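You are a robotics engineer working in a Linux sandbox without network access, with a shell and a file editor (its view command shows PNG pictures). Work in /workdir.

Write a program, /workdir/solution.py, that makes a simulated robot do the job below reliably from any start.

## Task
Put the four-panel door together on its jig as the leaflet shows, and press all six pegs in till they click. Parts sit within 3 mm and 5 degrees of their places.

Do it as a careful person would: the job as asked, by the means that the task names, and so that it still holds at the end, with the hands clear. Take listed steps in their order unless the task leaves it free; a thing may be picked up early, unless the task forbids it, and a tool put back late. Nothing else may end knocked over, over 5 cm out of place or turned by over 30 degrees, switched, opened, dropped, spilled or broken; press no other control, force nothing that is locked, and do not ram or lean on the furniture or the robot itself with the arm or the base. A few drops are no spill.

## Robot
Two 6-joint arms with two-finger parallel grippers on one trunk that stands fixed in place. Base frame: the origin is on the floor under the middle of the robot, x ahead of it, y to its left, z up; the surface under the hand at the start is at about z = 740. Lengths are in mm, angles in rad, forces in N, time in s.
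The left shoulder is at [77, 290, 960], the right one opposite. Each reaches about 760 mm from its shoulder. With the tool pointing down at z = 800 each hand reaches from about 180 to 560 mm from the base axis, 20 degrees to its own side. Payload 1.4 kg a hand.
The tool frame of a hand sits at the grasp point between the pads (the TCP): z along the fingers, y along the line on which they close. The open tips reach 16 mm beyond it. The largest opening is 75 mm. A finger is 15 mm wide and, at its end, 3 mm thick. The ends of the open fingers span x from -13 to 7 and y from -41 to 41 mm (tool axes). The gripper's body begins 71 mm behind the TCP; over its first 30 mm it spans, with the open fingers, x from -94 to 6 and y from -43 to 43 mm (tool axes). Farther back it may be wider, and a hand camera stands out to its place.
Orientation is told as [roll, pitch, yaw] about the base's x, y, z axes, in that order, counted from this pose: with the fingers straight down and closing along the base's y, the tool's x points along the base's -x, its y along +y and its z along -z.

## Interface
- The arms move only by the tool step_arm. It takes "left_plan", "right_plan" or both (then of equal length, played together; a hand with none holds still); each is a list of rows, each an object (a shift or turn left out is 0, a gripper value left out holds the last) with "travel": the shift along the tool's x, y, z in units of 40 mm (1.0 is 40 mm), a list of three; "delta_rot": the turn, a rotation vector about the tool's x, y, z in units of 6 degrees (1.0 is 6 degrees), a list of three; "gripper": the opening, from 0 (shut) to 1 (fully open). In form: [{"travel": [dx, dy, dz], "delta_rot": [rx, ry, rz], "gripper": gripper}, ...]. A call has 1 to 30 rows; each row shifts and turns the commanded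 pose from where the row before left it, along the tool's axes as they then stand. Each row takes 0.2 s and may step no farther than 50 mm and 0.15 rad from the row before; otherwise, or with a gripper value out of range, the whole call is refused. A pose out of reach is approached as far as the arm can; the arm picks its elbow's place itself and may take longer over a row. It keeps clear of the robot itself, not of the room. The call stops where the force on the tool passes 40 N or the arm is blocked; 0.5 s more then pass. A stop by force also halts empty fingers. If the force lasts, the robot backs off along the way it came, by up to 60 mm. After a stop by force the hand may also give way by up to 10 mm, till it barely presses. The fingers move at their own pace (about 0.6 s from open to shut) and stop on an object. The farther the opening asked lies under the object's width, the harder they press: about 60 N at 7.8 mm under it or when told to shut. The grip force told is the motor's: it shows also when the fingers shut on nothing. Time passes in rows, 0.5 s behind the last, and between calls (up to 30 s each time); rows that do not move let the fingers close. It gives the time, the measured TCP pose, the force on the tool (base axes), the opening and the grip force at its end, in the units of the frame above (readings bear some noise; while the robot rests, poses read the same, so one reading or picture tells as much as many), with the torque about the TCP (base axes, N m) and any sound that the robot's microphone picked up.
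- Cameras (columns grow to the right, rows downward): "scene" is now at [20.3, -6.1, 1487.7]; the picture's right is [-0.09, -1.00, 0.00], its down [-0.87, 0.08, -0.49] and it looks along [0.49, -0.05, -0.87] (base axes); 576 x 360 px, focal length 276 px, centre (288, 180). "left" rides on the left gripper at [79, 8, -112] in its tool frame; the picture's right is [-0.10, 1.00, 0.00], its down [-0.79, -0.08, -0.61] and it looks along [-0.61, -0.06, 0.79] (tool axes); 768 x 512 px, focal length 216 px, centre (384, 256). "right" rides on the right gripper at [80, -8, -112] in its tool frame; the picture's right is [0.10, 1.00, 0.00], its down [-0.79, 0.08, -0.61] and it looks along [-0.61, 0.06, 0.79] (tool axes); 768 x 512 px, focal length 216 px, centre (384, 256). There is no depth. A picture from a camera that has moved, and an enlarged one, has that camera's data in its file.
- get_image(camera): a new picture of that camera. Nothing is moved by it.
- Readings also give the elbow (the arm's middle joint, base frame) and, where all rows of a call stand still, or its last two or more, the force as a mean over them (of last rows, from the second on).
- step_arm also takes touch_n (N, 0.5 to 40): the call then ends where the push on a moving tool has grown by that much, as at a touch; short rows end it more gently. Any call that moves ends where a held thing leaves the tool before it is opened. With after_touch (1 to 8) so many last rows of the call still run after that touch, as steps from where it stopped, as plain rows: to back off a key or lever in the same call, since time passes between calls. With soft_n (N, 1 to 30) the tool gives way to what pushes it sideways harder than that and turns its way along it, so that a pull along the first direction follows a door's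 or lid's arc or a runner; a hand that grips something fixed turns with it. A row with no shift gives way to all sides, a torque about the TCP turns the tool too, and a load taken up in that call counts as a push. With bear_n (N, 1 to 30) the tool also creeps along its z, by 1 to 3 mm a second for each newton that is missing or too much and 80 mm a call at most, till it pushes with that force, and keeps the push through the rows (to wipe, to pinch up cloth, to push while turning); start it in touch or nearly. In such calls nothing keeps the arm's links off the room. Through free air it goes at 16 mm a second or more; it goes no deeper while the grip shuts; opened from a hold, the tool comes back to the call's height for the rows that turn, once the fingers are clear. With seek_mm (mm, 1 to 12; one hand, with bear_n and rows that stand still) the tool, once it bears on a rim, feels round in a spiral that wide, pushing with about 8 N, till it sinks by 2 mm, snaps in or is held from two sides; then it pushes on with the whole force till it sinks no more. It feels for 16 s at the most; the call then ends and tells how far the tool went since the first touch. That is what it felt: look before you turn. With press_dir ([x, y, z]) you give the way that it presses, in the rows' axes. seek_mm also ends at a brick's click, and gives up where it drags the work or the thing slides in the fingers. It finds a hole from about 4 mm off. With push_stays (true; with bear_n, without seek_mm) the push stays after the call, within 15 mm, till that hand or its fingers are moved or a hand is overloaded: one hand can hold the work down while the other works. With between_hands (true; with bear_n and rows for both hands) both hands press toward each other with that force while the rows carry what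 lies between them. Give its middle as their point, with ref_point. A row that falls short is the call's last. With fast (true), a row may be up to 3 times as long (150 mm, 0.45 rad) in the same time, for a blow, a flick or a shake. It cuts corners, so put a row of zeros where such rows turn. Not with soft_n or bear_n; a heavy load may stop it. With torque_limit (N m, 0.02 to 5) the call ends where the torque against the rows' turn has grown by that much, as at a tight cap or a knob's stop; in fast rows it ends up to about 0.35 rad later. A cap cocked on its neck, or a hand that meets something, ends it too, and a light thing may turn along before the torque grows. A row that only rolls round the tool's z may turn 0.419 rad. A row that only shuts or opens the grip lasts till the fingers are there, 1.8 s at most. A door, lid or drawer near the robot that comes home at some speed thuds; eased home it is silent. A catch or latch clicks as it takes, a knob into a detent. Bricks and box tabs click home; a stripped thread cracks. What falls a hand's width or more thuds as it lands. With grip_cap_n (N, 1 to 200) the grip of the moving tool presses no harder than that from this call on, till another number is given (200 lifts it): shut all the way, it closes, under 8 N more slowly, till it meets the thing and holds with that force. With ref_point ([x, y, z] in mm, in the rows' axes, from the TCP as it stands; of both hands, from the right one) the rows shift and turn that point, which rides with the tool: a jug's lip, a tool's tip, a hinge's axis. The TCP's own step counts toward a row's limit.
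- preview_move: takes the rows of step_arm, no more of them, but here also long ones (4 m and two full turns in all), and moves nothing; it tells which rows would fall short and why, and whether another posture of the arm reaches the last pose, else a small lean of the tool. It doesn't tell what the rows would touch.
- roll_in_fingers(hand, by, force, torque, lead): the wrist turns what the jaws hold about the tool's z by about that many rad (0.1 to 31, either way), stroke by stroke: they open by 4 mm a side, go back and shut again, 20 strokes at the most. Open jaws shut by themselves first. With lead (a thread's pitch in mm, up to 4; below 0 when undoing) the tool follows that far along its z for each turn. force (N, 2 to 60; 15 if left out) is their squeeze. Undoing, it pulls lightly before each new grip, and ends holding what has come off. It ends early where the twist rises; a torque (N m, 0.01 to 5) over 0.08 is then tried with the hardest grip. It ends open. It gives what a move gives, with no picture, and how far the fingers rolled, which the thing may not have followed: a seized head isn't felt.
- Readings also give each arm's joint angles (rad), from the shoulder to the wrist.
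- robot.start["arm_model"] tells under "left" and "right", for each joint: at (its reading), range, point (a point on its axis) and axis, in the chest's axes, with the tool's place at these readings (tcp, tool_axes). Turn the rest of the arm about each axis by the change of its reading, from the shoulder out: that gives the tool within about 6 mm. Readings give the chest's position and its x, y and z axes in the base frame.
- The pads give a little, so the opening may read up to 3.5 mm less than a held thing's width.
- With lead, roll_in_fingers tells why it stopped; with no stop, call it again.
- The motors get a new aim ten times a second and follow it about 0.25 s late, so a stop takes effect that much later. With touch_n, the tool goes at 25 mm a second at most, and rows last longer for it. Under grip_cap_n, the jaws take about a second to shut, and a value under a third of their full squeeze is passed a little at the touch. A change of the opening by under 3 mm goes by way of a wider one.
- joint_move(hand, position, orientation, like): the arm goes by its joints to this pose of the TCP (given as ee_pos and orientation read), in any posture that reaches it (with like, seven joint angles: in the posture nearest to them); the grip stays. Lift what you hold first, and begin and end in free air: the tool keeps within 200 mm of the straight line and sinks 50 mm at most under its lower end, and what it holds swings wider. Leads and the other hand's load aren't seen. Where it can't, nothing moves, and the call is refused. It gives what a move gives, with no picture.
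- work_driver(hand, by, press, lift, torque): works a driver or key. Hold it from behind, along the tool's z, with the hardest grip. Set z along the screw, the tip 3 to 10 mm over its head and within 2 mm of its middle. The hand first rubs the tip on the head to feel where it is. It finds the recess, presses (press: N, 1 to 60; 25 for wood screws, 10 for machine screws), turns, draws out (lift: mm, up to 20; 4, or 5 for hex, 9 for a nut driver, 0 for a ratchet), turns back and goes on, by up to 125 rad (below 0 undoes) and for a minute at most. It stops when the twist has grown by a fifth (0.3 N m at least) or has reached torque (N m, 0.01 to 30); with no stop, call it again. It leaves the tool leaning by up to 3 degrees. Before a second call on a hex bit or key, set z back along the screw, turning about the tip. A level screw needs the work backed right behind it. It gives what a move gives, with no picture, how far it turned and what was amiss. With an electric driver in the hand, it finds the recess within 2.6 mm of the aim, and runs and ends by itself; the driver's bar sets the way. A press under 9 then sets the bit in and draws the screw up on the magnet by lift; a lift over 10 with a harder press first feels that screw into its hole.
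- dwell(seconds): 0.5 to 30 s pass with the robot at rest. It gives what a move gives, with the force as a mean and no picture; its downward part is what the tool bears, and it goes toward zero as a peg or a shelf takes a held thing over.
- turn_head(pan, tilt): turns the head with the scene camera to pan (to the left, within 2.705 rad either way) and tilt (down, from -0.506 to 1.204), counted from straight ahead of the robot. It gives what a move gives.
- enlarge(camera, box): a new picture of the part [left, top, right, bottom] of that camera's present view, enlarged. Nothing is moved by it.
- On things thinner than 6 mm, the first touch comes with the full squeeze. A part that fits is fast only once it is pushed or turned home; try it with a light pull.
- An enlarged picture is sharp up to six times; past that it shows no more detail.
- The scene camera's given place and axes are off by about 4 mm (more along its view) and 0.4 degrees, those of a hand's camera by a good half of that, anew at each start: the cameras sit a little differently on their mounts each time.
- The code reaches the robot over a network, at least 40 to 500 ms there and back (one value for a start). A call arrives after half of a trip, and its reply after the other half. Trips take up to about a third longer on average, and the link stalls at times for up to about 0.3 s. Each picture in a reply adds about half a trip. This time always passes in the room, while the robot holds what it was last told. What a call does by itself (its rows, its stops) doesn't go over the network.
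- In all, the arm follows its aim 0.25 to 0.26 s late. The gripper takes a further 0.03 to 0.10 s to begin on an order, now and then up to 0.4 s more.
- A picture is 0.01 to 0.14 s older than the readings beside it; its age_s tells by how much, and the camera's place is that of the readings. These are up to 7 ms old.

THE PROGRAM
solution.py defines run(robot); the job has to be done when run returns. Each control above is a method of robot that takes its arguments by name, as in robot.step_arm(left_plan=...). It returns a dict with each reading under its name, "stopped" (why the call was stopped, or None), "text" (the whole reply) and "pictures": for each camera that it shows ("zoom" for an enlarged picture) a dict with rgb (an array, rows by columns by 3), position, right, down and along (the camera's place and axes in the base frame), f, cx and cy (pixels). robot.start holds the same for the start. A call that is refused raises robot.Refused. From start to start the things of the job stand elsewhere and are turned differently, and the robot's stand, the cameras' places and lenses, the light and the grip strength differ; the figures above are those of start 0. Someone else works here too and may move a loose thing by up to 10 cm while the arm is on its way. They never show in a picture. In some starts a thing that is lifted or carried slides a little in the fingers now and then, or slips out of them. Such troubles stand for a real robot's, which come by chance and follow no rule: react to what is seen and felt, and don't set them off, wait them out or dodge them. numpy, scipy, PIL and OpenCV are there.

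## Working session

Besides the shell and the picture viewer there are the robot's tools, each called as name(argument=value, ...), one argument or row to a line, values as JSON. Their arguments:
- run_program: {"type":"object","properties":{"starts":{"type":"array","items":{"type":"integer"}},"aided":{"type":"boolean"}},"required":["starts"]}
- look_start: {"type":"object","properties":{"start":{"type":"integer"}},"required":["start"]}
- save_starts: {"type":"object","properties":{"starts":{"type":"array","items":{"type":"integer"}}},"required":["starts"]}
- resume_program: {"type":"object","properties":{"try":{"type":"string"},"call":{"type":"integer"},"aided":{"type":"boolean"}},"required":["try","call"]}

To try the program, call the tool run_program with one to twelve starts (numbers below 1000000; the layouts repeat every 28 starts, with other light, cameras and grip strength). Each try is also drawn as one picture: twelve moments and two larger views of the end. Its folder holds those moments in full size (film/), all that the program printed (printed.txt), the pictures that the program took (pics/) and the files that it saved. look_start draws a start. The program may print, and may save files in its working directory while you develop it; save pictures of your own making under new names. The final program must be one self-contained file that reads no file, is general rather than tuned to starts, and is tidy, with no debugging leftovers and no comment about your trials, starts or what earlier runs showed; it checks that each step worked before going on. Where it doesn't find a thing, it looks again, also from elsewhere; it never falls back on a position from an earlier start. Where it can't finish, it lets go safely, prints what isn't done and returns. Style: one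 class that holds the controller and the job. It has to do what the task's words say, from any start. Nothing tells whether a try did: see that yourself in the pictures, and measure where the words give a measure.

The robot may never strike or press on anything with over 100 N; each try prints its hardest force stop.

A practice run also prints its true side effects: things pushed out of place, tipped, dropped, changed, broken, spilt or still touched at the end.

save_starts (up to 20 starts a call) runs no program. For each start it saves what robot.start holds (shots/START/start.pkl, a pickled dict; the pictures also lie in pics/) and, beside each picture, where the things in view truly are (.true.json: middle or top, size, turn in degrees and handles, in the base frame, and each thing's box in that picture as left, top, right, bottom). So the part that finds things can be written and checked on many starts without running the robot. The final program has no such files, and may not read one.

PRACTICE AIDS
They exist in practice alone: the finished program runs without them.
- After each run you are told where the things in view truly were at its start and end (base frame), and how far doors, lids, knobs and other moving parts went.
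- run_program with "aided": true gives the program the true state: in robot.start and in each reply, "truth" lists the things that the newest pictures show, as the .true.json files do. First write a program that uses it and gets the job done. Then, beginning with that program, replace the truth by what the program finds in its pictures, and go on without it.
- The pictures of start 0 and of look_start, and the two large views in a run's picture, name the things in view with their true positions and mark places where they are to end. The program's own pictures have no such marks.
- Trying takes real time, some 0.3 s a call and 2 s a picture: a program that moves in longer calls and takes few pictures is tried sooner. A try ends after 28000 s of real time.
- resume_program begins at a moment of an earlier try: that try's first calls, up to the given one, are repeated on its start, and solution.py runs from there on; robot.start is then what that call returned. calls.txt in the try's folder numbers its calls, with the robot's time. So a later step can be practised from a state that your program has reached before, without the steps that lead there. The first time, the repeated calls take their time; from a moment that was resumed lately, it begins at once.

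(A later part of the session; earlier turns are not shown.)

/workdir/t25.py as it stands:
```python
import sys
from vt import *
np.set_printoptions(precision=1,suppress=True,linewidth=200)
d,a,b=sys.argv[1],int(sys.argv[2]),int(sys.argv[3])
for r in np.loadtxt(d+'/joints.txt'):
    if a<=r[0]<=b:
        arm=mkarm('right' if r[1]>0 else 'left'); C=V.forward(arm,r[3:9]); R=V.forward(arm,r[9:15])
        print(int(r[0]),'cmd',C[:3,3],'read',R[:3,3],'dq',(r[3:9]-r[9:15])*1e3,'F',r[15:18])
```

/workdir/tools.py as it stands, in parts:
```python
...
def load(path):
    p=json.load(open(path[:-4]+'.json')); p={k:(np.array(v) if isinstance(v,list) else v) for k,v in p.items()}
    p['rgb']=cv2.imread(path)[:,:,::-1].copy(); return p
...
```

```bash
cd /workdir && python3 t25.py runs/038_start171 903 920; echo; python3 t25.py runs/038_start173 308 321; python3 - <<'E'
import pickle,glob,numpy as np
np.set_printoptions(precision=0,suppress=True,linewidth=200)
for s in (171,173,172,174):
    for f in sorted(glob.glob(f'runs/038_start{s}/cp_*.pkl'))[1:12:2]:
        n,st,d=pickle.load(open(f,'rb')); print(s,n,*(d['arms']['right'].lag*1e3))
E
```

```text
904 cmd [384.2  53.8 780.8] read [387.9  56.  788.3] dq [ -0.7   1.5  31.3 -30.2  -8.9  -5.6] F [-0.5  0.3 -0.4]
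906 cmd [386.1  51.5 760.7] read [389.   54.8 768. ] dq [ -0.5   5.   22.7 -20.6   0.6  -1.9] F [ 0.7 -0.3 -0.5]
908 cmd [397.   71.5 765.8] read [398.2  68.6 768.7] dq [  0.8   5.1   7.6 -21.7 -15.2  -0.4] F [-1.3 -1.9  0.2]
909 cmd [418.4  59.1 763.8] read [420.3  62.6 768.8] dq [-5.6  5.8  9.1 -0.8 -9.9 -8.1] F [-1.8 -0.9  0.6]
911 cmd [449.6  56.9 764.2] read [424.4  63.  771.6] dq [-24.2  14.6   1.9 -71.2  45.8 -19.9] F [-7.2 -1.4  1.4]
913 cmd [388.   55.3 757.4] read [398.6  61.3 762.6] dq [ 6.1 -6.4 29.3  8.3  1.7  5.3] F [ 0.4 -0.5  0.9]
914 cmd [386.5  52.  764. ] read [392.2  57.1 763.1] dq [  3.8 -20.7  31.7  -0.3   9.7   0.1] F [ 1.7  0.7 -0.1]
916 cmd [388.1  63.8 762. ] read [393.4  64.9 767.2] dq [ 2.7  6.9  8.4 -0.  -9.4  1.4] F [-0.9 -0.6 -0.4]
917 cmd [426.   56.6 763.2] read [421.3  63.  769. ] dq [-12.1   3.6  17.1 -21.2   8.1 -12.1] F [-2.5 -0.5 -1.2]
919 cmd [455.3  56.9 763.9] read [424.9  63.7 770.9] dq [-28.7  10.7   8.3 -90.8  53.4 -21.7] F [-7.8 -2.3  2. ]

309 cmd [383.3  61.4 791.5] read [382.3  63.2 797.6] dq [ -7.9  14.2   3.5 -11.6 -14.4 -16.3] F [-0.9  0.1  0.2]
311 cmd [390.4  54.5 769.9] read [387.8  60.2 777.4] dq [-10.1  12.3   9.7 -14.    4.5 -10.4] F [ 0.8 -0.3  0.5]
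313 cmd [383.5  63.5 760.7] read [384.3  64.2 769.6] dq [ -3.3  23.4  -2.2 -12.1 -10.9  -3.4] F [-2.6 -1.3  3.2]
314 cmd [412.5  59.8 760. ] read [401.8  66.7 770.4] dq [-17.7  29.1 -13.7  -9.6  16.7 -26.6] F [-3.1 -0.7  3.2]
316 cmd [392.2  62.8 772.9] read [394.4  66.9 770.9] dq [ -1.5 -16.1  18.    3.8   5.6   3.1] F [ 2.  -0.3  0.7]
317 cmd [390.2  58.2 779.5] read [386.6  58.3 771.1] dq [ -2.6 -23.8  10.6  -8.3   7.1  -2.1] F [ 0.8  0.7 -0.6]
319 cmd [386.7  62.9 758. ] read [389.1  65.8 769.5] dq [ -0.1  23.6   4.3 -10.1   1.   -7.9] F [-1.  -1.7  2.9]
320 cmd [421.2  58.3 758.8] read [402.3  67.9 770.1] dq [-24.   28.3  -7.6 -36.1  43.2 -19.9] F [-4.8 -1.6  3.9]
171 60 [ -5. -15. -11. -11.  -9.  -7.] [ 4. 16.  7. 12. 10.  8.]
171 122 [ -5. -15. -11. -11.  -9.  -7.] [ 4. 16.  7. 12. 10.  8.]
171 172 [ -3. -15. -11. -15.  -9.  -6.] [ 1. 10.  9. 12.  9.  7.]
171 895 [ -3.  -0. -24. -18. -15. -10.] [-4.  9. 20. 24.  6. -3.]
173 51 [ -8. -16. -10. -10.  -9.  -9.] [ 1. 12.  8. 10.  9.  3.]
173 105 [ -8. -16. -10. -10.  -9.  -9.] [ 1. 12.  8. 10.  9.  3.]
173 160 [ -7. -16. -10. -12.  -9. -10.] [ 1.  7. 15. 10.  7. -0.]
173 216 [ -7. -12. -10.  -9. -11. -14.] [-1.  9. 11.  8.  9. -2.]
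173 378 [ -8.  -0.   9. -17. -20. -13.] [-6.  8.  6.  1.  2. -3.]
173 427 [ -9.  -0.   9. -17. -17. -15.] [-6.  9. -0.  4.  6. -3.]
172 54 [ -3. -13. -14.  -8.  -8.  -4.] [ 3. 18.  5. 11.  8.  7.]
172 121 [ -5. -13. -14.  -9.  -9.  -5.] [ 2. 14.  4. 11.  7.  4.]
172 172 [ -5. -13. -14.   2.  -5.  -4.] [ 1. 13. -4. 11.  7.  5.]
172 226 [ -3. -13. -14.   0.  -5.  -4.] [ 0. 10. -3. 11.  8.  7.]
172 326 [ -2. -22. -11.  10.  -6.  -3.] [ 3. 10. -6. 22.  9.  9.]
172 395 [ -1. -26. -11.  10.  -3.   0.] [ 2. 20. -9. 26. 11. 11.]
174 51 [ -4. -21. -10.  -9.  -9.  -5.] [ 2. 15.  8. 12.  8.  7.]
174 113 [ -4. -21. -10.  -9.  -9.  -5.] [ 2. 15.  8. 12.  8.  7.]
174 166 [ -5. -21. -10.  -3.  -6.  -6.] [ 3. 22. -6. 12. 11.  5.]
174 222 [ -2. -23. -10.  -6.  -6.  -8.] [ 2. 21.  0. 12. 13. 10.]
174 283 [ -1. -19. -10.  -5.  -2.  -8.] [ 1. 20. -4. 12. 12.  4.]
174 348 [  0. -19. -10.  -6.  -4.  -2.] [ 1. 21. -3. 13. 13.  4.]
```

```bash
cd /workdir && wc -l src/*.py exp/dev.py
```

```text
   240 src/00_head.py
    37 src/10_init.py
   254 src/20_vision.py
    38 src/30_kin.py
   165 src/40_motion.py
   121 src/50_look.py
   278 src/55_survey.py
    91 src/60_plan.py
   371 src/70_handle.py
   191 src/75_fetch.py
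   105 src/80_pegs.py
   139 src/85_job.py
     2 src/90_run.py
    93 exp/dev.py
  2125 total
```

```bash
cd /workdir && cat src/00_head.py src/10_init.py src/20_vision.py
```

```text
"""Assemble the four-panel door on its jig and peg it.

Every part is found by fitting its edges to the pictures. The hand cameras are
located against the jig and the parts in the same way, so all moves are made in
one frame that does not depend on the arms' own readings.
"""
import itertools
import re
from types import SimpleNamespace

import cv2
import numpy as np
from scipy.linalg import block_diag
from scipy.ndimage import gaussian_filter, map_coordinates
from scipy.optimize import linprog
from scipy.spatial.transform import Rotation

HANDS = ("left", "right")
TABLE_Z = 740.0
BOARD, THICK = 8.0, 17.8
DOOR_TOP = BOARD + THICK
PEG_LENGTH, PEG_RADIUS, PEG_ROUND = 34.0, 4.0, 2.6
RAIL_PITCH = 112.0
HOLE_INSET, HOLE_DEPTH = 9.3, 14.0
RACK_PITCH = 36.0
RAIL_END, TENON_SIDE, TONGUE_SIDE = 76.7, 10.9, 44.2
# The parts in the leaflet's order, with the places of their middles on the jig.
STAGES = [[(kind, x, y) for y in ys] for kind, x, ys in (
    ("rail", -55.7, (0, RAIL_PITCH, -RAIL_PITCH)), ("panel", -22.7, (56, -56)), ("muntin", -55.7, (56, -56)),
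    ("panel", -88.7, (56, -56)), ("stile", -127.7, (0,)))]
SLOTS = sum(STAGES, [])
# From where to where along the jig each kind of part is slid while it is held.
SLIDES = {"rail": (-100, -56), "stile": (-160, -147), "panel": (-171, -112), "muntin": (-150, -92)}
# From where on it is caught in the door, so that it can be let go and pushed home.
CAUGHT = {"rail": -67.2, "stile": -141.5, "panel": -125.3, "muntin": -102.6}
HOLES = [("peg", x, y) for x in (HOLE_INSET, -111.4 - HOLE_INSET) for y in (RAIL_PITCH, 0, -RAIL_PITCH)]

# The arms: shoulder offset, upper arm, forearm and its kink, wrist link, TCP from the wrist centre.
SHOULDER, UPPER_ARM, FOREARM, KINK, WRIST_LINK = 20.0, 264.0, 252.2, 0.2402, 74.0
TOOL = np.array([44.0, 0, 166.4])
# The robot's stand (front, side, top), and balls round the hand (middle and radius) that keep clear of it.
STAND = np.array([135, 417, 893])
BALLS = np.array([(-43, 26, -123, 78), (-43, -26, -123, 78), (66, 0, -165, 42), (-35, 0, -43, 80)])
DOWN = np.diag([-1.0, 1, -1, 1])
# The joints: how far they trail a command backward and forward, their least step, their play.
LAG = np.array([[-4, -18, -6, -8, -8, -7], [4, 10, 6, 8, 8, 7]]) * 1e-3
LEAST_TURN = np.array([1.5, 3, 4, 3.5, 2.5, 2.5]) * 1e-3
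BACKLASH = .002
STIFFNESS = np.array([80, 80, 80, 10, 10, 10]) * 1e3
JOINT_OFFSET = np.array([.012, .02, .02, .05, .04, .04])
CRUISE_Z = 840.0
SPARE_OPENING = 15
LEVER = np.array([1, 1, 1, 150, 150, 150])

# The cells in which the table is mapped, at half the height of the parts.
CELL = 2.5
TABLE_MAP = np.stack(np.broadcast_arrays(np.arange(100, 900, CELL)[:, None], np.arange(-820, 820, CELL), TABLE_Z + 9), -1)

# How far a thing's pose is doubted, in its own axes. A rail on the jig swings about its tenon.
RESTING = np.diag([2, 2, 0, 0, 0, .02])
TOUCHED = np.diag([4, 4, 0, 0, 0, .08])
LEANS = np.diag([4, 4, 3, .15, .1, .1])
SWINGS = np.diag([1.5, .5, 0, 0, 0, .025])
SWINGS[1, 5] = -62 * SWINGS[5, 5]
STANDS = np.diag([1.5, 1.5, 0, 0, 0, 0])
PINCHED = np.diag([.4, .6, 1.5, .01, .02, 0])
HELD = np.diag([2, 1.5, 1, .01, .02, .02])

# Materials: log(R/G), log(B/G) and log(G), in light that shows the gripper neutral.
TABLE, MAT, WOOD, ORANGE, FENCE, RACK, PEG, METAL, HOLE, GRIPPER = range(10)
COLOUR = np.array([[-.09, -.15, 0], [.18, -.19, -.75], [.18, -.30, 0], [.33, -.78, -.15],
                   [.19, -.36, -.25], [.17, -.33, -.65], [.40, -.28, -.95], [.08, -.04, -1.0],
                   [.20, -.35, -.8], [0, 0, -1.05]])
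SPREAD = np.array([[.05, .06], [.05, .06], [.06, .10], [.08, .18], [.06, .10], [.08, .13],
                   [.13, .13], [.10, .10], [.20, .25], [.05, .06]])


class Setback(Exception):
    """A step didn't work out and has to be planned anew."""


def pose(xyz=(0, 0, 0), turn=(0, 0, 0)):
    """A 4x4 pose from a position and a rotation vector."""
    T = np.eye(4)
    T[:3, :3] = Rotation.from_rotvec(np.array(turn, float)).as_matrix()
    T[:3, 3] = xyz
    return T


def flat(x, y, z=0.0, yaw=0.0):
    return pose((x, y, z), (0, 0, yaw))


def flats(x, y, z, yaw):
    """Many level poses at once."""
    x, y, z, yaw = np.broadcast_arrays(x, y, z, yaw)
    c, s, o = np.cos(yaw), np.sin(yaw), np.zeros(x.shape)
    return np.stack([c, -s, o, x, s, c, o, y, o, o, o + 1, z, o, o, o, o + 1], -1).reshape(*x.shape, 4, 4)


def inv(T):
    return np.linalg.inv(T)


def apply(T, points):
    return np.asarray(points, float) @ T[:3, :3].T + T[:3, 3]


def yaw_of(T):
    return np.arctan2(T[1, 0] - T[0, 1], T[0, 0] + T[1, 1])


def wrap(angle):
    return (angle + np.pi) % (2 * np.pi) - np.pi


def unit(v):
    return v / (np.linalg.norm(v, axis=-1, keepdims=True) + 1e-12)


def twist(A, B):
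    """Shift and rotation vector that lead from pose A to pose B, in base axes."""
    return np.r_[B[:3, 3] - A[:3, 3], Rotation.from_matrix(B[:3, :3] @ A[:3, :3].T).as_rotvec()]


def moved(T, change):
    """Pose T shifted and turned about its own origin, in base axes."""
    out = pose(T[:3, 3] + change[:3], change[3:] if len(change) > 3 else (0, 0, 0))
    out[:3, :3] = out[:3, :3] @ T[:3, :3]
    return out


def thing(kind, T, doubt=None, rides=False):
    return SimpleNamespace(kind=kind, pose=T, doubt=doubt, rides=rides, found=0, shown=0,
                           groove=None, placed=None, seated=False, fallen=False, searches=0)


def grasp_pose(x, y, yaw, tilt, clear=3.5):
    """The TCP over (x, y), the fingers leaning by tilt toward yaw, their tips clear of z = 0."""
    z = clear + 16 * np.cos(tilt) + max(6.5 * np.sin(tilt), -5 * np.sin(tilt))
    return flat(x, y, z, yaw) @ pose(turn=(0, -tilt, 0)) @ DOWN


def peg_grasp(tilt):
    """The TCP that holds an upright peg near its top, the fingers leaning toward its x."""
    T = pose(turn=(0, -tilt, 0)) @ DOWN
    return moved(T, (0, 0, PEG_LENGTH - 4) - apply(T, (.5, 0, 8)))


def grasps(width, force, heading, offsets, ends=()):
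    """The ways to grip a part across its width, and what each costs. Held by one of its ends, it serves as a rake."""
    table = [(d, heading + turn, tilt) for d in offsets for turn in (0, np.pi) for tilt in np.arange(-.4, .85, .1)]
    table += [(d, heading + turn, .8) for d in ends for turn in (0, np.pi)]
    return SimpleNamespace(
        width=width, force=force, cost=np.array([abs(d - offsets[0]) / 30 + (tilt - .3) ** 2 * 4 for d, _, tilt in table]),
        handy=[k for k, (d, _, tilt) in enumerate(table) if d in (offsets[0], offsets[-1]) and round(tilt * 10) % 2],
        rakes=np.array([d < -100 for d, _, _ in table]),
        poses=np.array([grasp_pose(d * np.cos(yaw), d * np.sin(yaw), yaw, tilt) for d, yaw, tilt in table]))


def block(material, lower, z0, z1, upper=None):
    """A solid between two rectangles (x0, x1, y0, y1) at heights z0 and z1."""
    corners = [(r[i], r[j], z) for r, z in ((lower, z0), (upper or lower, z1))
               for i, j in ((0, 2), (1, 2), (1, 3), (0, 3))]
    return material, np.array(corners, float)


def centred(a, b):
    return -a / 2, a / 2, -b / 2, b / 2


def shape(blocks, holes=()):
    """Face planes and edge samples of a thing made of blocks, with round holes on top."""
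    faces = ((0, 3, 2, 1), (4, 5, 6, 7), (0, 1, 5, 4), (1, 2, 6, 5), (2, 3, 7, 6), (3, 0, 4, 7))
    planes, edges = [], []
    for _, c in blocks:
        normals = [unit(np.cross(c[f[2]] - c[f[0]], c[f[3]] - c[f[1]])) for f in faces]
        planes.append([np.r_[n, -n @ c[list(f)].mean(0)] for n, f in zip(normals, faces)])
        for (f, n), (g, m) in itertools.combinations(zip(faces, normals), 2):
            ends = sorted(set(f) & set(g))
            if len(ends) == 2:
                a, b = c[ends]
                length = np.linalg.norm(b - a)
                count = int(length / min(1.5 + length / 60, 5))
                edges += [np.r_[a + (b - a) * (k + .5) / count, unit(b - a), n, m] for k in range(count)]
    ring = np.linspace(0, 2 * np.pi, 14, endpoint=False)
    rims = [(x + r * np.cos(a), y + r * np.sin(a), z, -np.sin(a), np.cos(a), 0)
            for x, y, z, r in holes for a in ring]
    corners = np.vstack([c for _, c in blocks])
    return SimpleNamespace(planes=np.array(planes), materials=np.array([m for m, _ in blocks]),
                           edges=np.array(edges), rims=np.array(rims).reshape(-1, 6),
                           corners=corners, radius=np.linalg.norm(corners, axis=1).max())


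def stile_holes(x, z):
    return [(x, k * RAIL_PITCH, z, 4.05) for k in (-1, 0, 1)]


# Parts lie with x pointing the way they are slid in; a one-sided rail has its groove at +y.
# The jig's origin is on the table, under the middle of the fixed stile's grooved face.
SHAPES = {
    "jig": shape([block(MAT, (-174, 54.5, -150, 150), 0, BOARD),
                  block(WOOD, (0, 34.1, -129, 129), BOARD, DOOR_TOP),
                  block(FENCE, (34.1, 52.5, -134.7, 134.7), BOARD, DOOR_TOP + .3),
                  block(METAL, (23.8, 51, 48.5, 63.5), DOOR_TOP + .3, 31.8),
                  block(METAL, (23.8, 51, -63.5, -48.5), DOOR_TOP + .3, 31.8)],
                 stile_holes(HOLE_INSET, DOOR_TOP)),
    "rack": shape([block(RACK, centred(227.6, 27.7), 0, 15.2)]),
    "stile": shape([block(WOOD, centred(34.1, 258), 0, THICK)], stile_holes(17 - HOLE_INSET, THICK)),
    "rail": shape([block(WOOD, centred(109.2, 33.7), 0, THICK), block(WOOD, centred(153.4, 21.8), 6.6, 11.3)],
                  [(x, 0, 11.3, 4.4) for x in (-65, 65)]),
    "muntin": shape([block(WOOD, centred(21.7, 77), 0, THICK), block(WOOD, centred(9.3, 88.2), 6.6, 11.3)]),
    "panel": shape([block(ORANGE, centred(54.7, 88.5), 6.8, 11.2),
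                    block(ORANGE, centred(41, 75), 11.2, THICK, centred(27, 60)),
                    block(ORANGE, centred(27, 60), 0, 6.8, centred(41, 75))]),
    "peg": shape([block(PEG, centred(4.4, 4.4), 1, PEG_LENGTH - 1)]),
    "room for a peg": shape([block(PEG, centred(24, 24), 0, PEG_LENGTH)]),
    "room to work": shape([block(MAT, (-206, 54.5, -150, 150), 0, 60)]),
    "finger": shape([block(GRIPPER, (-32, 8, -1, 9), -10, 18, (-6, 8, -1, 4)),
                     block(GRIPPER, (-70, 13, 2, 27), -62, -10, (-32, 8, -1, 9)),
                     block(GRIPPER, (-70, 13, 2, 27), -100, -62)]),
    "palm": shape([block(GRIPPER, (-94, 8, -48, 48), -220, -60)]),
}

GRASPS = {"rail": grasps(33.7, 35, 0, (-8, 10, -25, 28, -45)),
          "stile": grasps(34.1, 60, np.pi / 2, (0, -30, -56, 30, 56), (-110,)),
          "panel": grasps(54.7, 20, np.pi / 2, (0, -12, 12, -24, -34)),
          "muntin": grasps(21.7, 20, np.pi / 2, (0, -14, 14, -30))}

# The tries to put a mortise onto a tenon: how far beside it to aim, and how far to feel across it.
TAPS = ((0, 0), (0, 0), (0, 4), (0, 0), (.9, 0), (-.9, 0), (0, 6), (0, 0), (1.7, 0), (-1.7, 0), (0, 8), (0, 0))

PEG_TILTS = np.arange(.1, .9, .05)
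FRICTION_ANGLE = .65

# Points of a finger (y from its pad) and of the hand's body, in tool axes.
FINGER = np.array([(6.5, 3.5, 13), (-5, 3.5, 13), (6.5, 0, 13), (-5, 0, 13), (6.5, 5, 0), (-18, 5, 0), (-18, 0, 0),
                   (-11.5, 2, 6.5), (-26, 3, -10), (6.5, 10, -20), (-35, 10, -20)])
BODY = np.array([(x, side * y, z) for side in (-1, 0, 1)
                 for x, y, z in ((98, 28, -97), (113, 28, -117), (60, 28, -85), (-94, 43, -71), (6, 43, -71))])
class DoorAssembly:
    """Controller and job."""

    def __init__(self, robot):
        self.robot = robot
        self.things, self.lost = [], []
        self.surveys, self.clicked, self.random = 0, False, np.random.default_rng(0)
        self.arms = {}
        for name in HANDS:
            model = robot.start["arm_model"][name]
            self.arms[name] = SimpleNamespace(
                name=name, side=1 if name == "right" else -1, limits=np.delete(model["range"], 2, 0),
                base=np.r_[model["point"][0][:2], 0] + robot.start["chest position"], read=None,
                lag=LAG.copy(), way=np.zeros(6, int), slack=np.zeros(6),
                looks=[], travelled=0.0, held=None, grasp=None, origin=None, heading=0.0,
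                parked=False, oriented=False)
        self.note(robot.start)
        self.gains = {name: self.colour_cast(p["rgb"]) for name, p in robot.start["pictures"].items()}
        for arm in self.arms.values():
            arm.command = arm.read.copy()
            arm.mount = inv(arm.read) @ self.camera_pose(robot.start["pictures"][arm.name])

    def note(self, reply):
        """Take over the readings of a reply. A peg snaps as it goes home and pops as it comes loose."""
        for name, arm in self.arms.items():
            read = pose(reply[name + "_ee_pos"])
            read[:3, :3] = Rotation.from_euler("xyz", reply[name + "_orientation"]).as_matrix() @ DOWN[:3, :3]
            q = self.joints(arm, read)[0]
            if arm.read is not None:
                arm.travelled += np.linalg.norm(twist(arm.read, read) * LEVER)
                arm.slack = np.clip(arm.slack + (q - arm.q) / BACKLASH, -1, 1)
            arm.read, arm.q = read, q
            arm.width = reply[name + "_gripper_width"]
            arm.force = np.array(reply[name + "_wrist_force"])
        for sound in re.findall("snap|click|pop", reply["text"].partition("heard:")[2]):
            self.clicked = sound != "pop"
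        return reply

    # ---------------------------------------------------------------- fitting pictures

    @staticmethod
    def camera_pose(picture):
        T = np.eye(4)
        T[:3, :3] = Rotation.from_matrix(
            np.stack([picture[k] for k in ("right", "down", "along")], 1)).as_matrix()
        T[:3, 3] = picture["position"]
        return T

    @staticmethod
    def project(picture, camera, points):
        p = (np.asarray(points, float) - camera[:3, 3]) @ camera[:3, :3]
        return p[..., :2] / np.maximum(p[..., 2:], 1) * picture["f"] + (picture["cx"], picture["cy"])

    @staticmethod
    def rays(picture, camera, pixels):
        d = (np.asarray(pixels, float) - (picture["cx"], picture["cy"])) / picture["f"]
        return np.concatenate([d, np.ones_like(d[..., :1])], -1) @ camera[:3, :3].T

    @staticmethod
    def sample(image, pixels):
        """Image values at pixel positions of any array shape."""
        at = (np.asarray(pixels) - .5).astype(np.float32).reshape(-1, 2)
        grid = np.resize(at, (len(at) // 1024 + 1, 1024, 2))
        out = cv2.remap(image, grid, None, cv2.INTER_LINEAR, borderMode=cv2.BORDER_REPLICATE)
        return out.reshape(-1, *image.shape[2:])[:len(at)].reshape(*np.shape(pixels)[:-1], *image.shape[2:])

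    @staticmethod
    def chroma(rgb):
        log = np.log(np.maximum(rgb, 0) + 2)
        return np.stack([log[..., 0] - log[..., 1], log[..., 2] - log[..., 1], log[..., 1]], -1)

    @staticmethod
    def mismatch(colour, material):
        """Squared distance of a chroma from a material's."""
        return (((colour[..., :2] - COLOUR[material, :2]) / SPREAD[material]) ** 2).sum(-1)

    def colour_cast(self, rgb):
        """Channel gains that bring the table, the largest greenish area, to its own colour."""
        colour = self.chroma(cv2.blur(rgb, (5, 5)).astype(np.float32))[::3, ::3].reshape(-1, 3)
        colour = colour[(colour[:, 2] > 4.0) & (colour[:, 2] < 5.45)]
        green = colour[(colour[:, 0] + .6 * colour[:, 1] < -.09) & (colour[:, 0] < .06)]
        a, b = np.median(green[:, :2], 0) - COLOUR[TABLE, :2] if len(green) > 100 else (0, 0)
        return np.exp([-a, 0, -b]).astype(np.float32)

    @staticmethod
    def cast(origin, directions, things):
        """Depth, material, face normal and owner of what each ray meets first."""
        with np.errstate(divide="ignore", invalid="ignore"):
            depth = np.where(directions[:, 2] < 0, (TABLE_Z - origin[2]) / directions[:, 2], 1e5)
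            material, owner = np.full(len(depth), TABLE), np.full(len(depth), -1)
            normal = np.tile([0., 0, 1], (len(depth), 1))
            along = unit(directions)
            for index, thing in enumerate(things):
                form = SHAPES[thing.kind]
                corners = apply(thing.pose, form.corners) - origin
                middle = corners.mean(0)
                size = ((corners - middle) ** 2).sum(1).max()
                near = np.flatnonzero(middle @ middle - (along @ middle) ** 2 < size)
                for plane, stuff in zip(form.planes @ inv(thing.pose), form.materials):
                    rate = directions[near] @ plane[:, :3].T
                    t = -(plane[:, :3] @ origin + plane[:, 3]) / rate
                    entries = np.where(rate < 0, t, -np.inf)
                    enter, leave = entries.max(1), np.where(rate >= 0, t, np.inf).min(1)
                    hit = (enter < leave) & (enter > 0) & (enter < depth[near])
                    at = near[hit]
                    depth[at], material[at], owner[at] = enter[hit], stuff, index
                    normal[at] = unit(plane[entries[hit].argmax(1), :3])
        return depth, material, normal, owner

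    @staticmethod
    def peg_outline(peg, eye):
        """Points and directions along both sides of a peg and round its ends."""
        axis, rows = peg.pose[:3, 2], []
        sides = [(h, a) for h in np.arange(4, PEG_LENGTH - 3, 1.3) for a in (0, np.pi)]
        ends = [(h, sign * a) for h, sign in ((PEG_ROUND, -1), (PEG_LENGTH - PEG_ROUND, 1)) for a in np.linspace(.5, 2.64, 11)]
        for height, angle in sides + ends:
            view = unit(peg.pose[:3, 3] + axis * height - eye)
            side = unit(np.cross(axis, view))
            out = side * np.cos(angle) + np.cross(view, side) * np.sin(angle)
            rim = unit(out - axis * (out @ axis)) * (PEG_RADIUS - PEG_ROUND) + out * PEG_ROUND
            rows.append(np.r_[peg.pose[:3, 3] + axis * height + rim, np.cross(view, out)])
        return np.array(rows)

    def expected_edges(self, picture, camera, things, tracked):
        """The edge points of the tracked things that should show, and what lies on either side."""
        eye, rows = camera[:3, 3], []
        for index, thing in enumerate(things):
            if not any(thing is t for t in tracked):
                continue
            form, R = SHAPES[thing.kind], thing.pose[:3, :3]
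            if thing.kind == "peg":
                outline = self.peg_outline(thing, eye)
                rows.append(np.c_[outline, np.tile([index, PEG], (len(outline), 1))])
                continue
            view = apply(inv(thing.pose), eye) - form.edges[:, :3]
            facing = ((view * form.edges[:, 6:9]).sum(1) > 0) | ((view * form.edges[:, 9:]).sum(1) > 0)
            for part, inner in ((form.edges[facing], -1), (form.rims, HOLE)):
                rows.append(np.c_[apply(thing.pose, part[:, :3]), part[:, 3:6] @ R.T,
                                  np.tile([index, inner], (len(part), 1))])
        rows = np.vstack(rows)
        pixel = self.project(picture, camera, rows[:, :3])
        depth = (rows[:, :3] - eye) @ camera[:3, 2]
        size = np.array(picture["rgb"].shape[1::-1])
        keep = (depth > 30) & (pixel > 5).all(1) & (pixel < size - 5).all(1)
        rows, pixel, depth = rows[keep], pixel[keep], depth[keep]
        point, owner, inner = rows[:, :3], rows[:, 6].astype(int), rows[:, 7].astype(int)
        along = self.project(picture, camera, point + .1 * rows[:, 3:6]) - pixel
        across = unit(along)[:, ::-1] * (1, -1)
        step = (.5 * picture["f"] / depth)[:, None] * across
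        hits = [self.cast(eye, self.rays(picture, camera, pixel + s * step), things) for s in (-1, 1)]
        (d0, m0, n0, o0), (d1, m1, n1, o1) = hits
        own0, own1 = (o0 == owner) & (abs(d0 - depth) < 4), (o1 == owner) & (abs(d1 - depth) < 4)
        shows = (own0 | own1) & (np.minimum(d0, d1) > depth - 3)
        shows = np.where(inner == PEG, np.minimum(d0, d1) > depth - 4.5, shows)
        m0, m1 = np.where(inner == PEG, PEG, m0), np.where(inner == HOLE, HOLE, m1)
        m0, m1 = np.where(inner == HOLE, WOOD, m0), np.where((inner == HOLE) & ~own0, WOOD, m1)
        slope = n1[:, 2] - n0[:, 2]
        keep = shows & (m0 != GRIPPER) & (m1 != GRIPPER) & ((m0 != m1) | (abs(slope) > .5))
        keep &= (np.linalg.norm(along, axis=1) * depth / picture["f"] > .03) & (np.maximum(d0, d1) < 3e3)
        keep &= (m0 != m1) | (m0 == WOOD) | (m0 == ORANGE) | (m0 == RACK)
        step_up = COLOUR[m1, 2] - COLOUR[m0, 2] + .45 * slope
        return SimpleNamespace(point=point[keep], pixel=pixel[keep], across=across[keep], owner=owner[keep],
                               before=m0[keep], after=m1[keep], step=step_up[keep])

    def match_edges(self, picture, edges, reach):
        """Offset of each expected edge along its normal, and the trust in it."""
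        pitch = max(1.0, reach / 10)
        image = cv2.GaussianBlur(picture["image"], (0, 0), .7 * pitch)
        offsets = np.arange(-round(reach / pitch) - 4, round(reach / pitch) + 5) * pitch
        line = edges.pixel[:, None] + offsets[None, :, None] * edges.across[:, None]
        aside = edges.across[:, None, ::-1] * (1, -1) * 1.3 * pitch
        profile = sum(self.sample(image, line + k * aside) for k in (-1, 0, 1)) / 3
        opponent = profile @ np.array([[.33, 2.5, 0], [.34, -2.5, -1.5], [.33, 0, 1.5]], np.float32)
        slope = np.linalg.norm(opponent[:, 4:-2] - opponent[:, 2:-4], axis=-1)
        left, peak, right = slope[:, :-2], slope[:, 1:-1], slope[:, 2:]
        before = self.chroma(profile[:, :-8] + profile[:, 1:-7] + profile[:, 2:-6])
        after = self.chroma(profile[:, 6:-2] + profile[:, 7:-1] + profile[:, 8:])
        crease = (edges.before == edges.after)[:, None]
        rise = after[..., 2] - before[..., 2]
        cost = self.mismatch(before, edges.before[:, None]) + self.mismatch(after, edges.after[:, None])
        shade = ((rise - edges.step[:, None]) / .35) ** 2
        cost += 20 * (crease & (rise * np.sign(edges.step[:, None]) < .07))
        contrast = peak / (profile[:, 4:-4].mean(-1) + 15)
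        score = 2 * np.log(contrast + 1e-3) - (cost + shade) / 2 - 1.5 * (offsets[4:-4] / reach) ** 2
        score[(peak < left) | (peak < right)] = -1e3
        best = np.arange(len(score)), score.argmax(1)
        bend = np.minimum(left[best] + right[best] - 2 * peak[best], -1e-3)
        offset = offsets[4:-4][best[1]] + pitch * np.clip((left[best] - right[best]) / (2 * bend), -.5, .5)
        trust = np.clip(contrast[best] / .15 - .25, 0, 1) * np.clip((16 - cost[best] - np.minimum(shade[best], 4)) / 8, 0, 1)
        return offset, trust * (score[best] > -100) * np.where(crease[:, 0], .5, 1)

    def likeness(self, picture, blur):
        """One map for each material: how much each pixel looks like it."""
        colour = self.chroma(cv2.GaussianBlur(picture["image"], (0, 0), 1.0))
        maps = np.stack([np.exp(-self.mismatch(colour, m) / 2 - ((colour[..., 2] - 4.9 - COLOUR[m, 2]) / .45) ** 2 / 2)
                         / SPREAD[m].prod() for m in range(len(COLOUR))], -1)
        maps[..., HOLE] = 0
        maps[..., WOOD] += maps[..., FENCE]
        maps[..., FENCE] = 0
        maps /= maps.sum(-1, keepdims=True) + .5
        maps[..., FENCE] = maps[..., WOOD]
        return cv2.GaussianBlur(maps.astype(np.float32), (0, 0), blur)

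    def aim_roughly(self, picture, camera, things, tracked, pivot, span):
        """Turn the camera about the pivot, up to span rad, till the outlines fall into place."""
        edges = self.expected_edges(picture, camera, things, tracked)
        pick = np.flatnonzero((edges.before != edges.after) & (edges.after != HOLE))
        if len(pick) < 20:
            return camera
        pick = pick[::len(pick) // 300 + 1]
        point, across = edges.point[pick], edges.across[pick]
        for width, blur in ((span, 2.5), (span / 4, 1.5)):
            maps = self.likeness(picture, blur)
            height, length = maps.shape[:2]
            steps = np.linspace(-width, width, 15)
            turns = np.array(list(itertools.product(steps, steps, steps[1::2])))
            local = np.einsum("kji,nj->kni", Rotation.from_rotvec(turns).as_matrix(), point - pivot) + pivot
            pixel, score = self.project(picture, camera, local), 0
            for side, own, other in ((-1, edges.before, edges.after), (1, edges.after, edges.before)):
                at = np.clip(pixel + side * 1.6 * blur * across, 0, (length - 1, height - 1)).astype(int)
                score += (maps[at[..., 1], at[..., 0], own[pick]] - maps[at[..., 1], at[..., 0], other[pick]]).mean(1)
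            best = turns[np.argmax(score - .03 * ((turns / span) ** 2).sum(1))]
            camera = pose(pivot, best) @ pose(-pivot) @ camera
        return camera

    def fit(self, pictures, camera, doubt, things, tracked, reaches=(12, 6, 3, 2)):
        """Refine the camera and the tracked things; each gets the share of its edges that was found.

        doubt is a square root of the camera's covariance (mm and rad, base axes). A thing's own doubt
        is in its own axes, or None where it is known. Things that ride on the hand follow the camera.
        """
        free = [t for t in tracked if t.doubt is not None]
        scale = block_diag(doubt, *[t.doubt for t in free])
        total, H = np.zeros(len(scale)), np.eye(len(scale))
        for reach in reaches:
            found = []
            for picture in pictures:
                edges = self.expected_edges(picture, camera, things, tracked)
                if len(edges.point):
                    span = reach * max(1, picture.get("zoom", 1) ** .7)
                    offset, edges.trust = self.match_edges(picture, edges, span)
                    edges.target = (edges.pixel * edges.across).sum(1) + offset
                    edges.local = np.array([apply(inv(t.pose), edges.point) for t in things])[
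                        edges.owner, np.arange(len(offset))]
                    edges.picture, edges.noise = picture, span / reach * .5
                    found.append(edges)
            if not found:
                break
            for tight in (.7, .5, .35, .3):
                H, g = np.eye(len(scale)), -total
                for edges in found:
                    J, edges.error = self.edge_errors(edges, camera, things, free)
                    weight = edges.trust / (1 + (edges.error / (2 * edges.noise * reach * tight)) ** 2) ** 2
                    J = J @ scale
                    H += J.T @ (J * weight[:, None]) / (2 * edges.noise) ** 2
                    g -= J.T @ (weight * edges.error) / (2 * edges.noise) ** 2
                step = np.linalg.solve(H, g)
                total, change = total + step, scale @ step
                shift = moved(camera, change[:6]) @ inv(camera)
                camera = shift @ camera
                for k, thing in enumerate(free, 1):
                    thing.pose = thing.pose @ pose(change[6 * k:6 * k + 3], change[6 * k + 3:6 * k + 6])
                for thing in things:
                    if thing.rides:
                        thing.pose = shift @ thing.pose
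        spread = np.sqrt(np.diag(scale @ np.linalg.solve(H, scale.T)))
        for k, thing in enumerate(free, 1):
            thing.spread = spread[6 * k:6 * k + 6]
        for index, thing in enumerate(things):
            good = [((abs(e.error) < 2.5 * e.noise) & (e.trust > .2))[(e.owner == index) & (e.before != e.after)]
                    for e in found]
            thing.shown, thing.found = sum(len(k) for k in good), sum(int(k.sum()) for k in good)
        return SimpleNamespace(camera=camera, spread=spread[:6], edges=found)

    def edge_errors(self, edges, camera, things, free):
        """Distances of the model's edge points from the picture's edges, and their derivatives."""
        poses = np.array([t.pose for t in things])[edges.owner]
        arm = np.einsum("nij,nj->ni", poses[:, :3, :3], edges.local) + poses[:, :3, 3] - camera[:3, 3]
        p = arm @ camera[:3, :3]
        lateral = (edges.across * p[:, :2]).sum(1) / p[:, 2]
        picture = edges.picture
        error = lateral * picture["f"] + edges.across @ (picture["cx"], picture["cy"]) - edges.target
        pull = (np.c_[edges.across, -lateral] * picture["f"] / p[:, 2:]) @ camera[:3, :3].T
        J = np.zeros((len(arm), 6 + 6 * len(free)))
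        still = ~np.array([t.rides for t in things])[edges.owner]
        J[:, :6] = -np.c_[pull, np.cross(arm, pull)] * still[:, None]
        for k, thing in enumerate(free, 1):
            own = edges.owner == next(i for i, t in enumerate(things) if t is thing)
            push = pull[own] @ thing.pose[:3, :3]
            J[own, 6 * k:6 * k + 6] = np.c_[push, np.cross(edges.local[own], push)]
        return J, error
```

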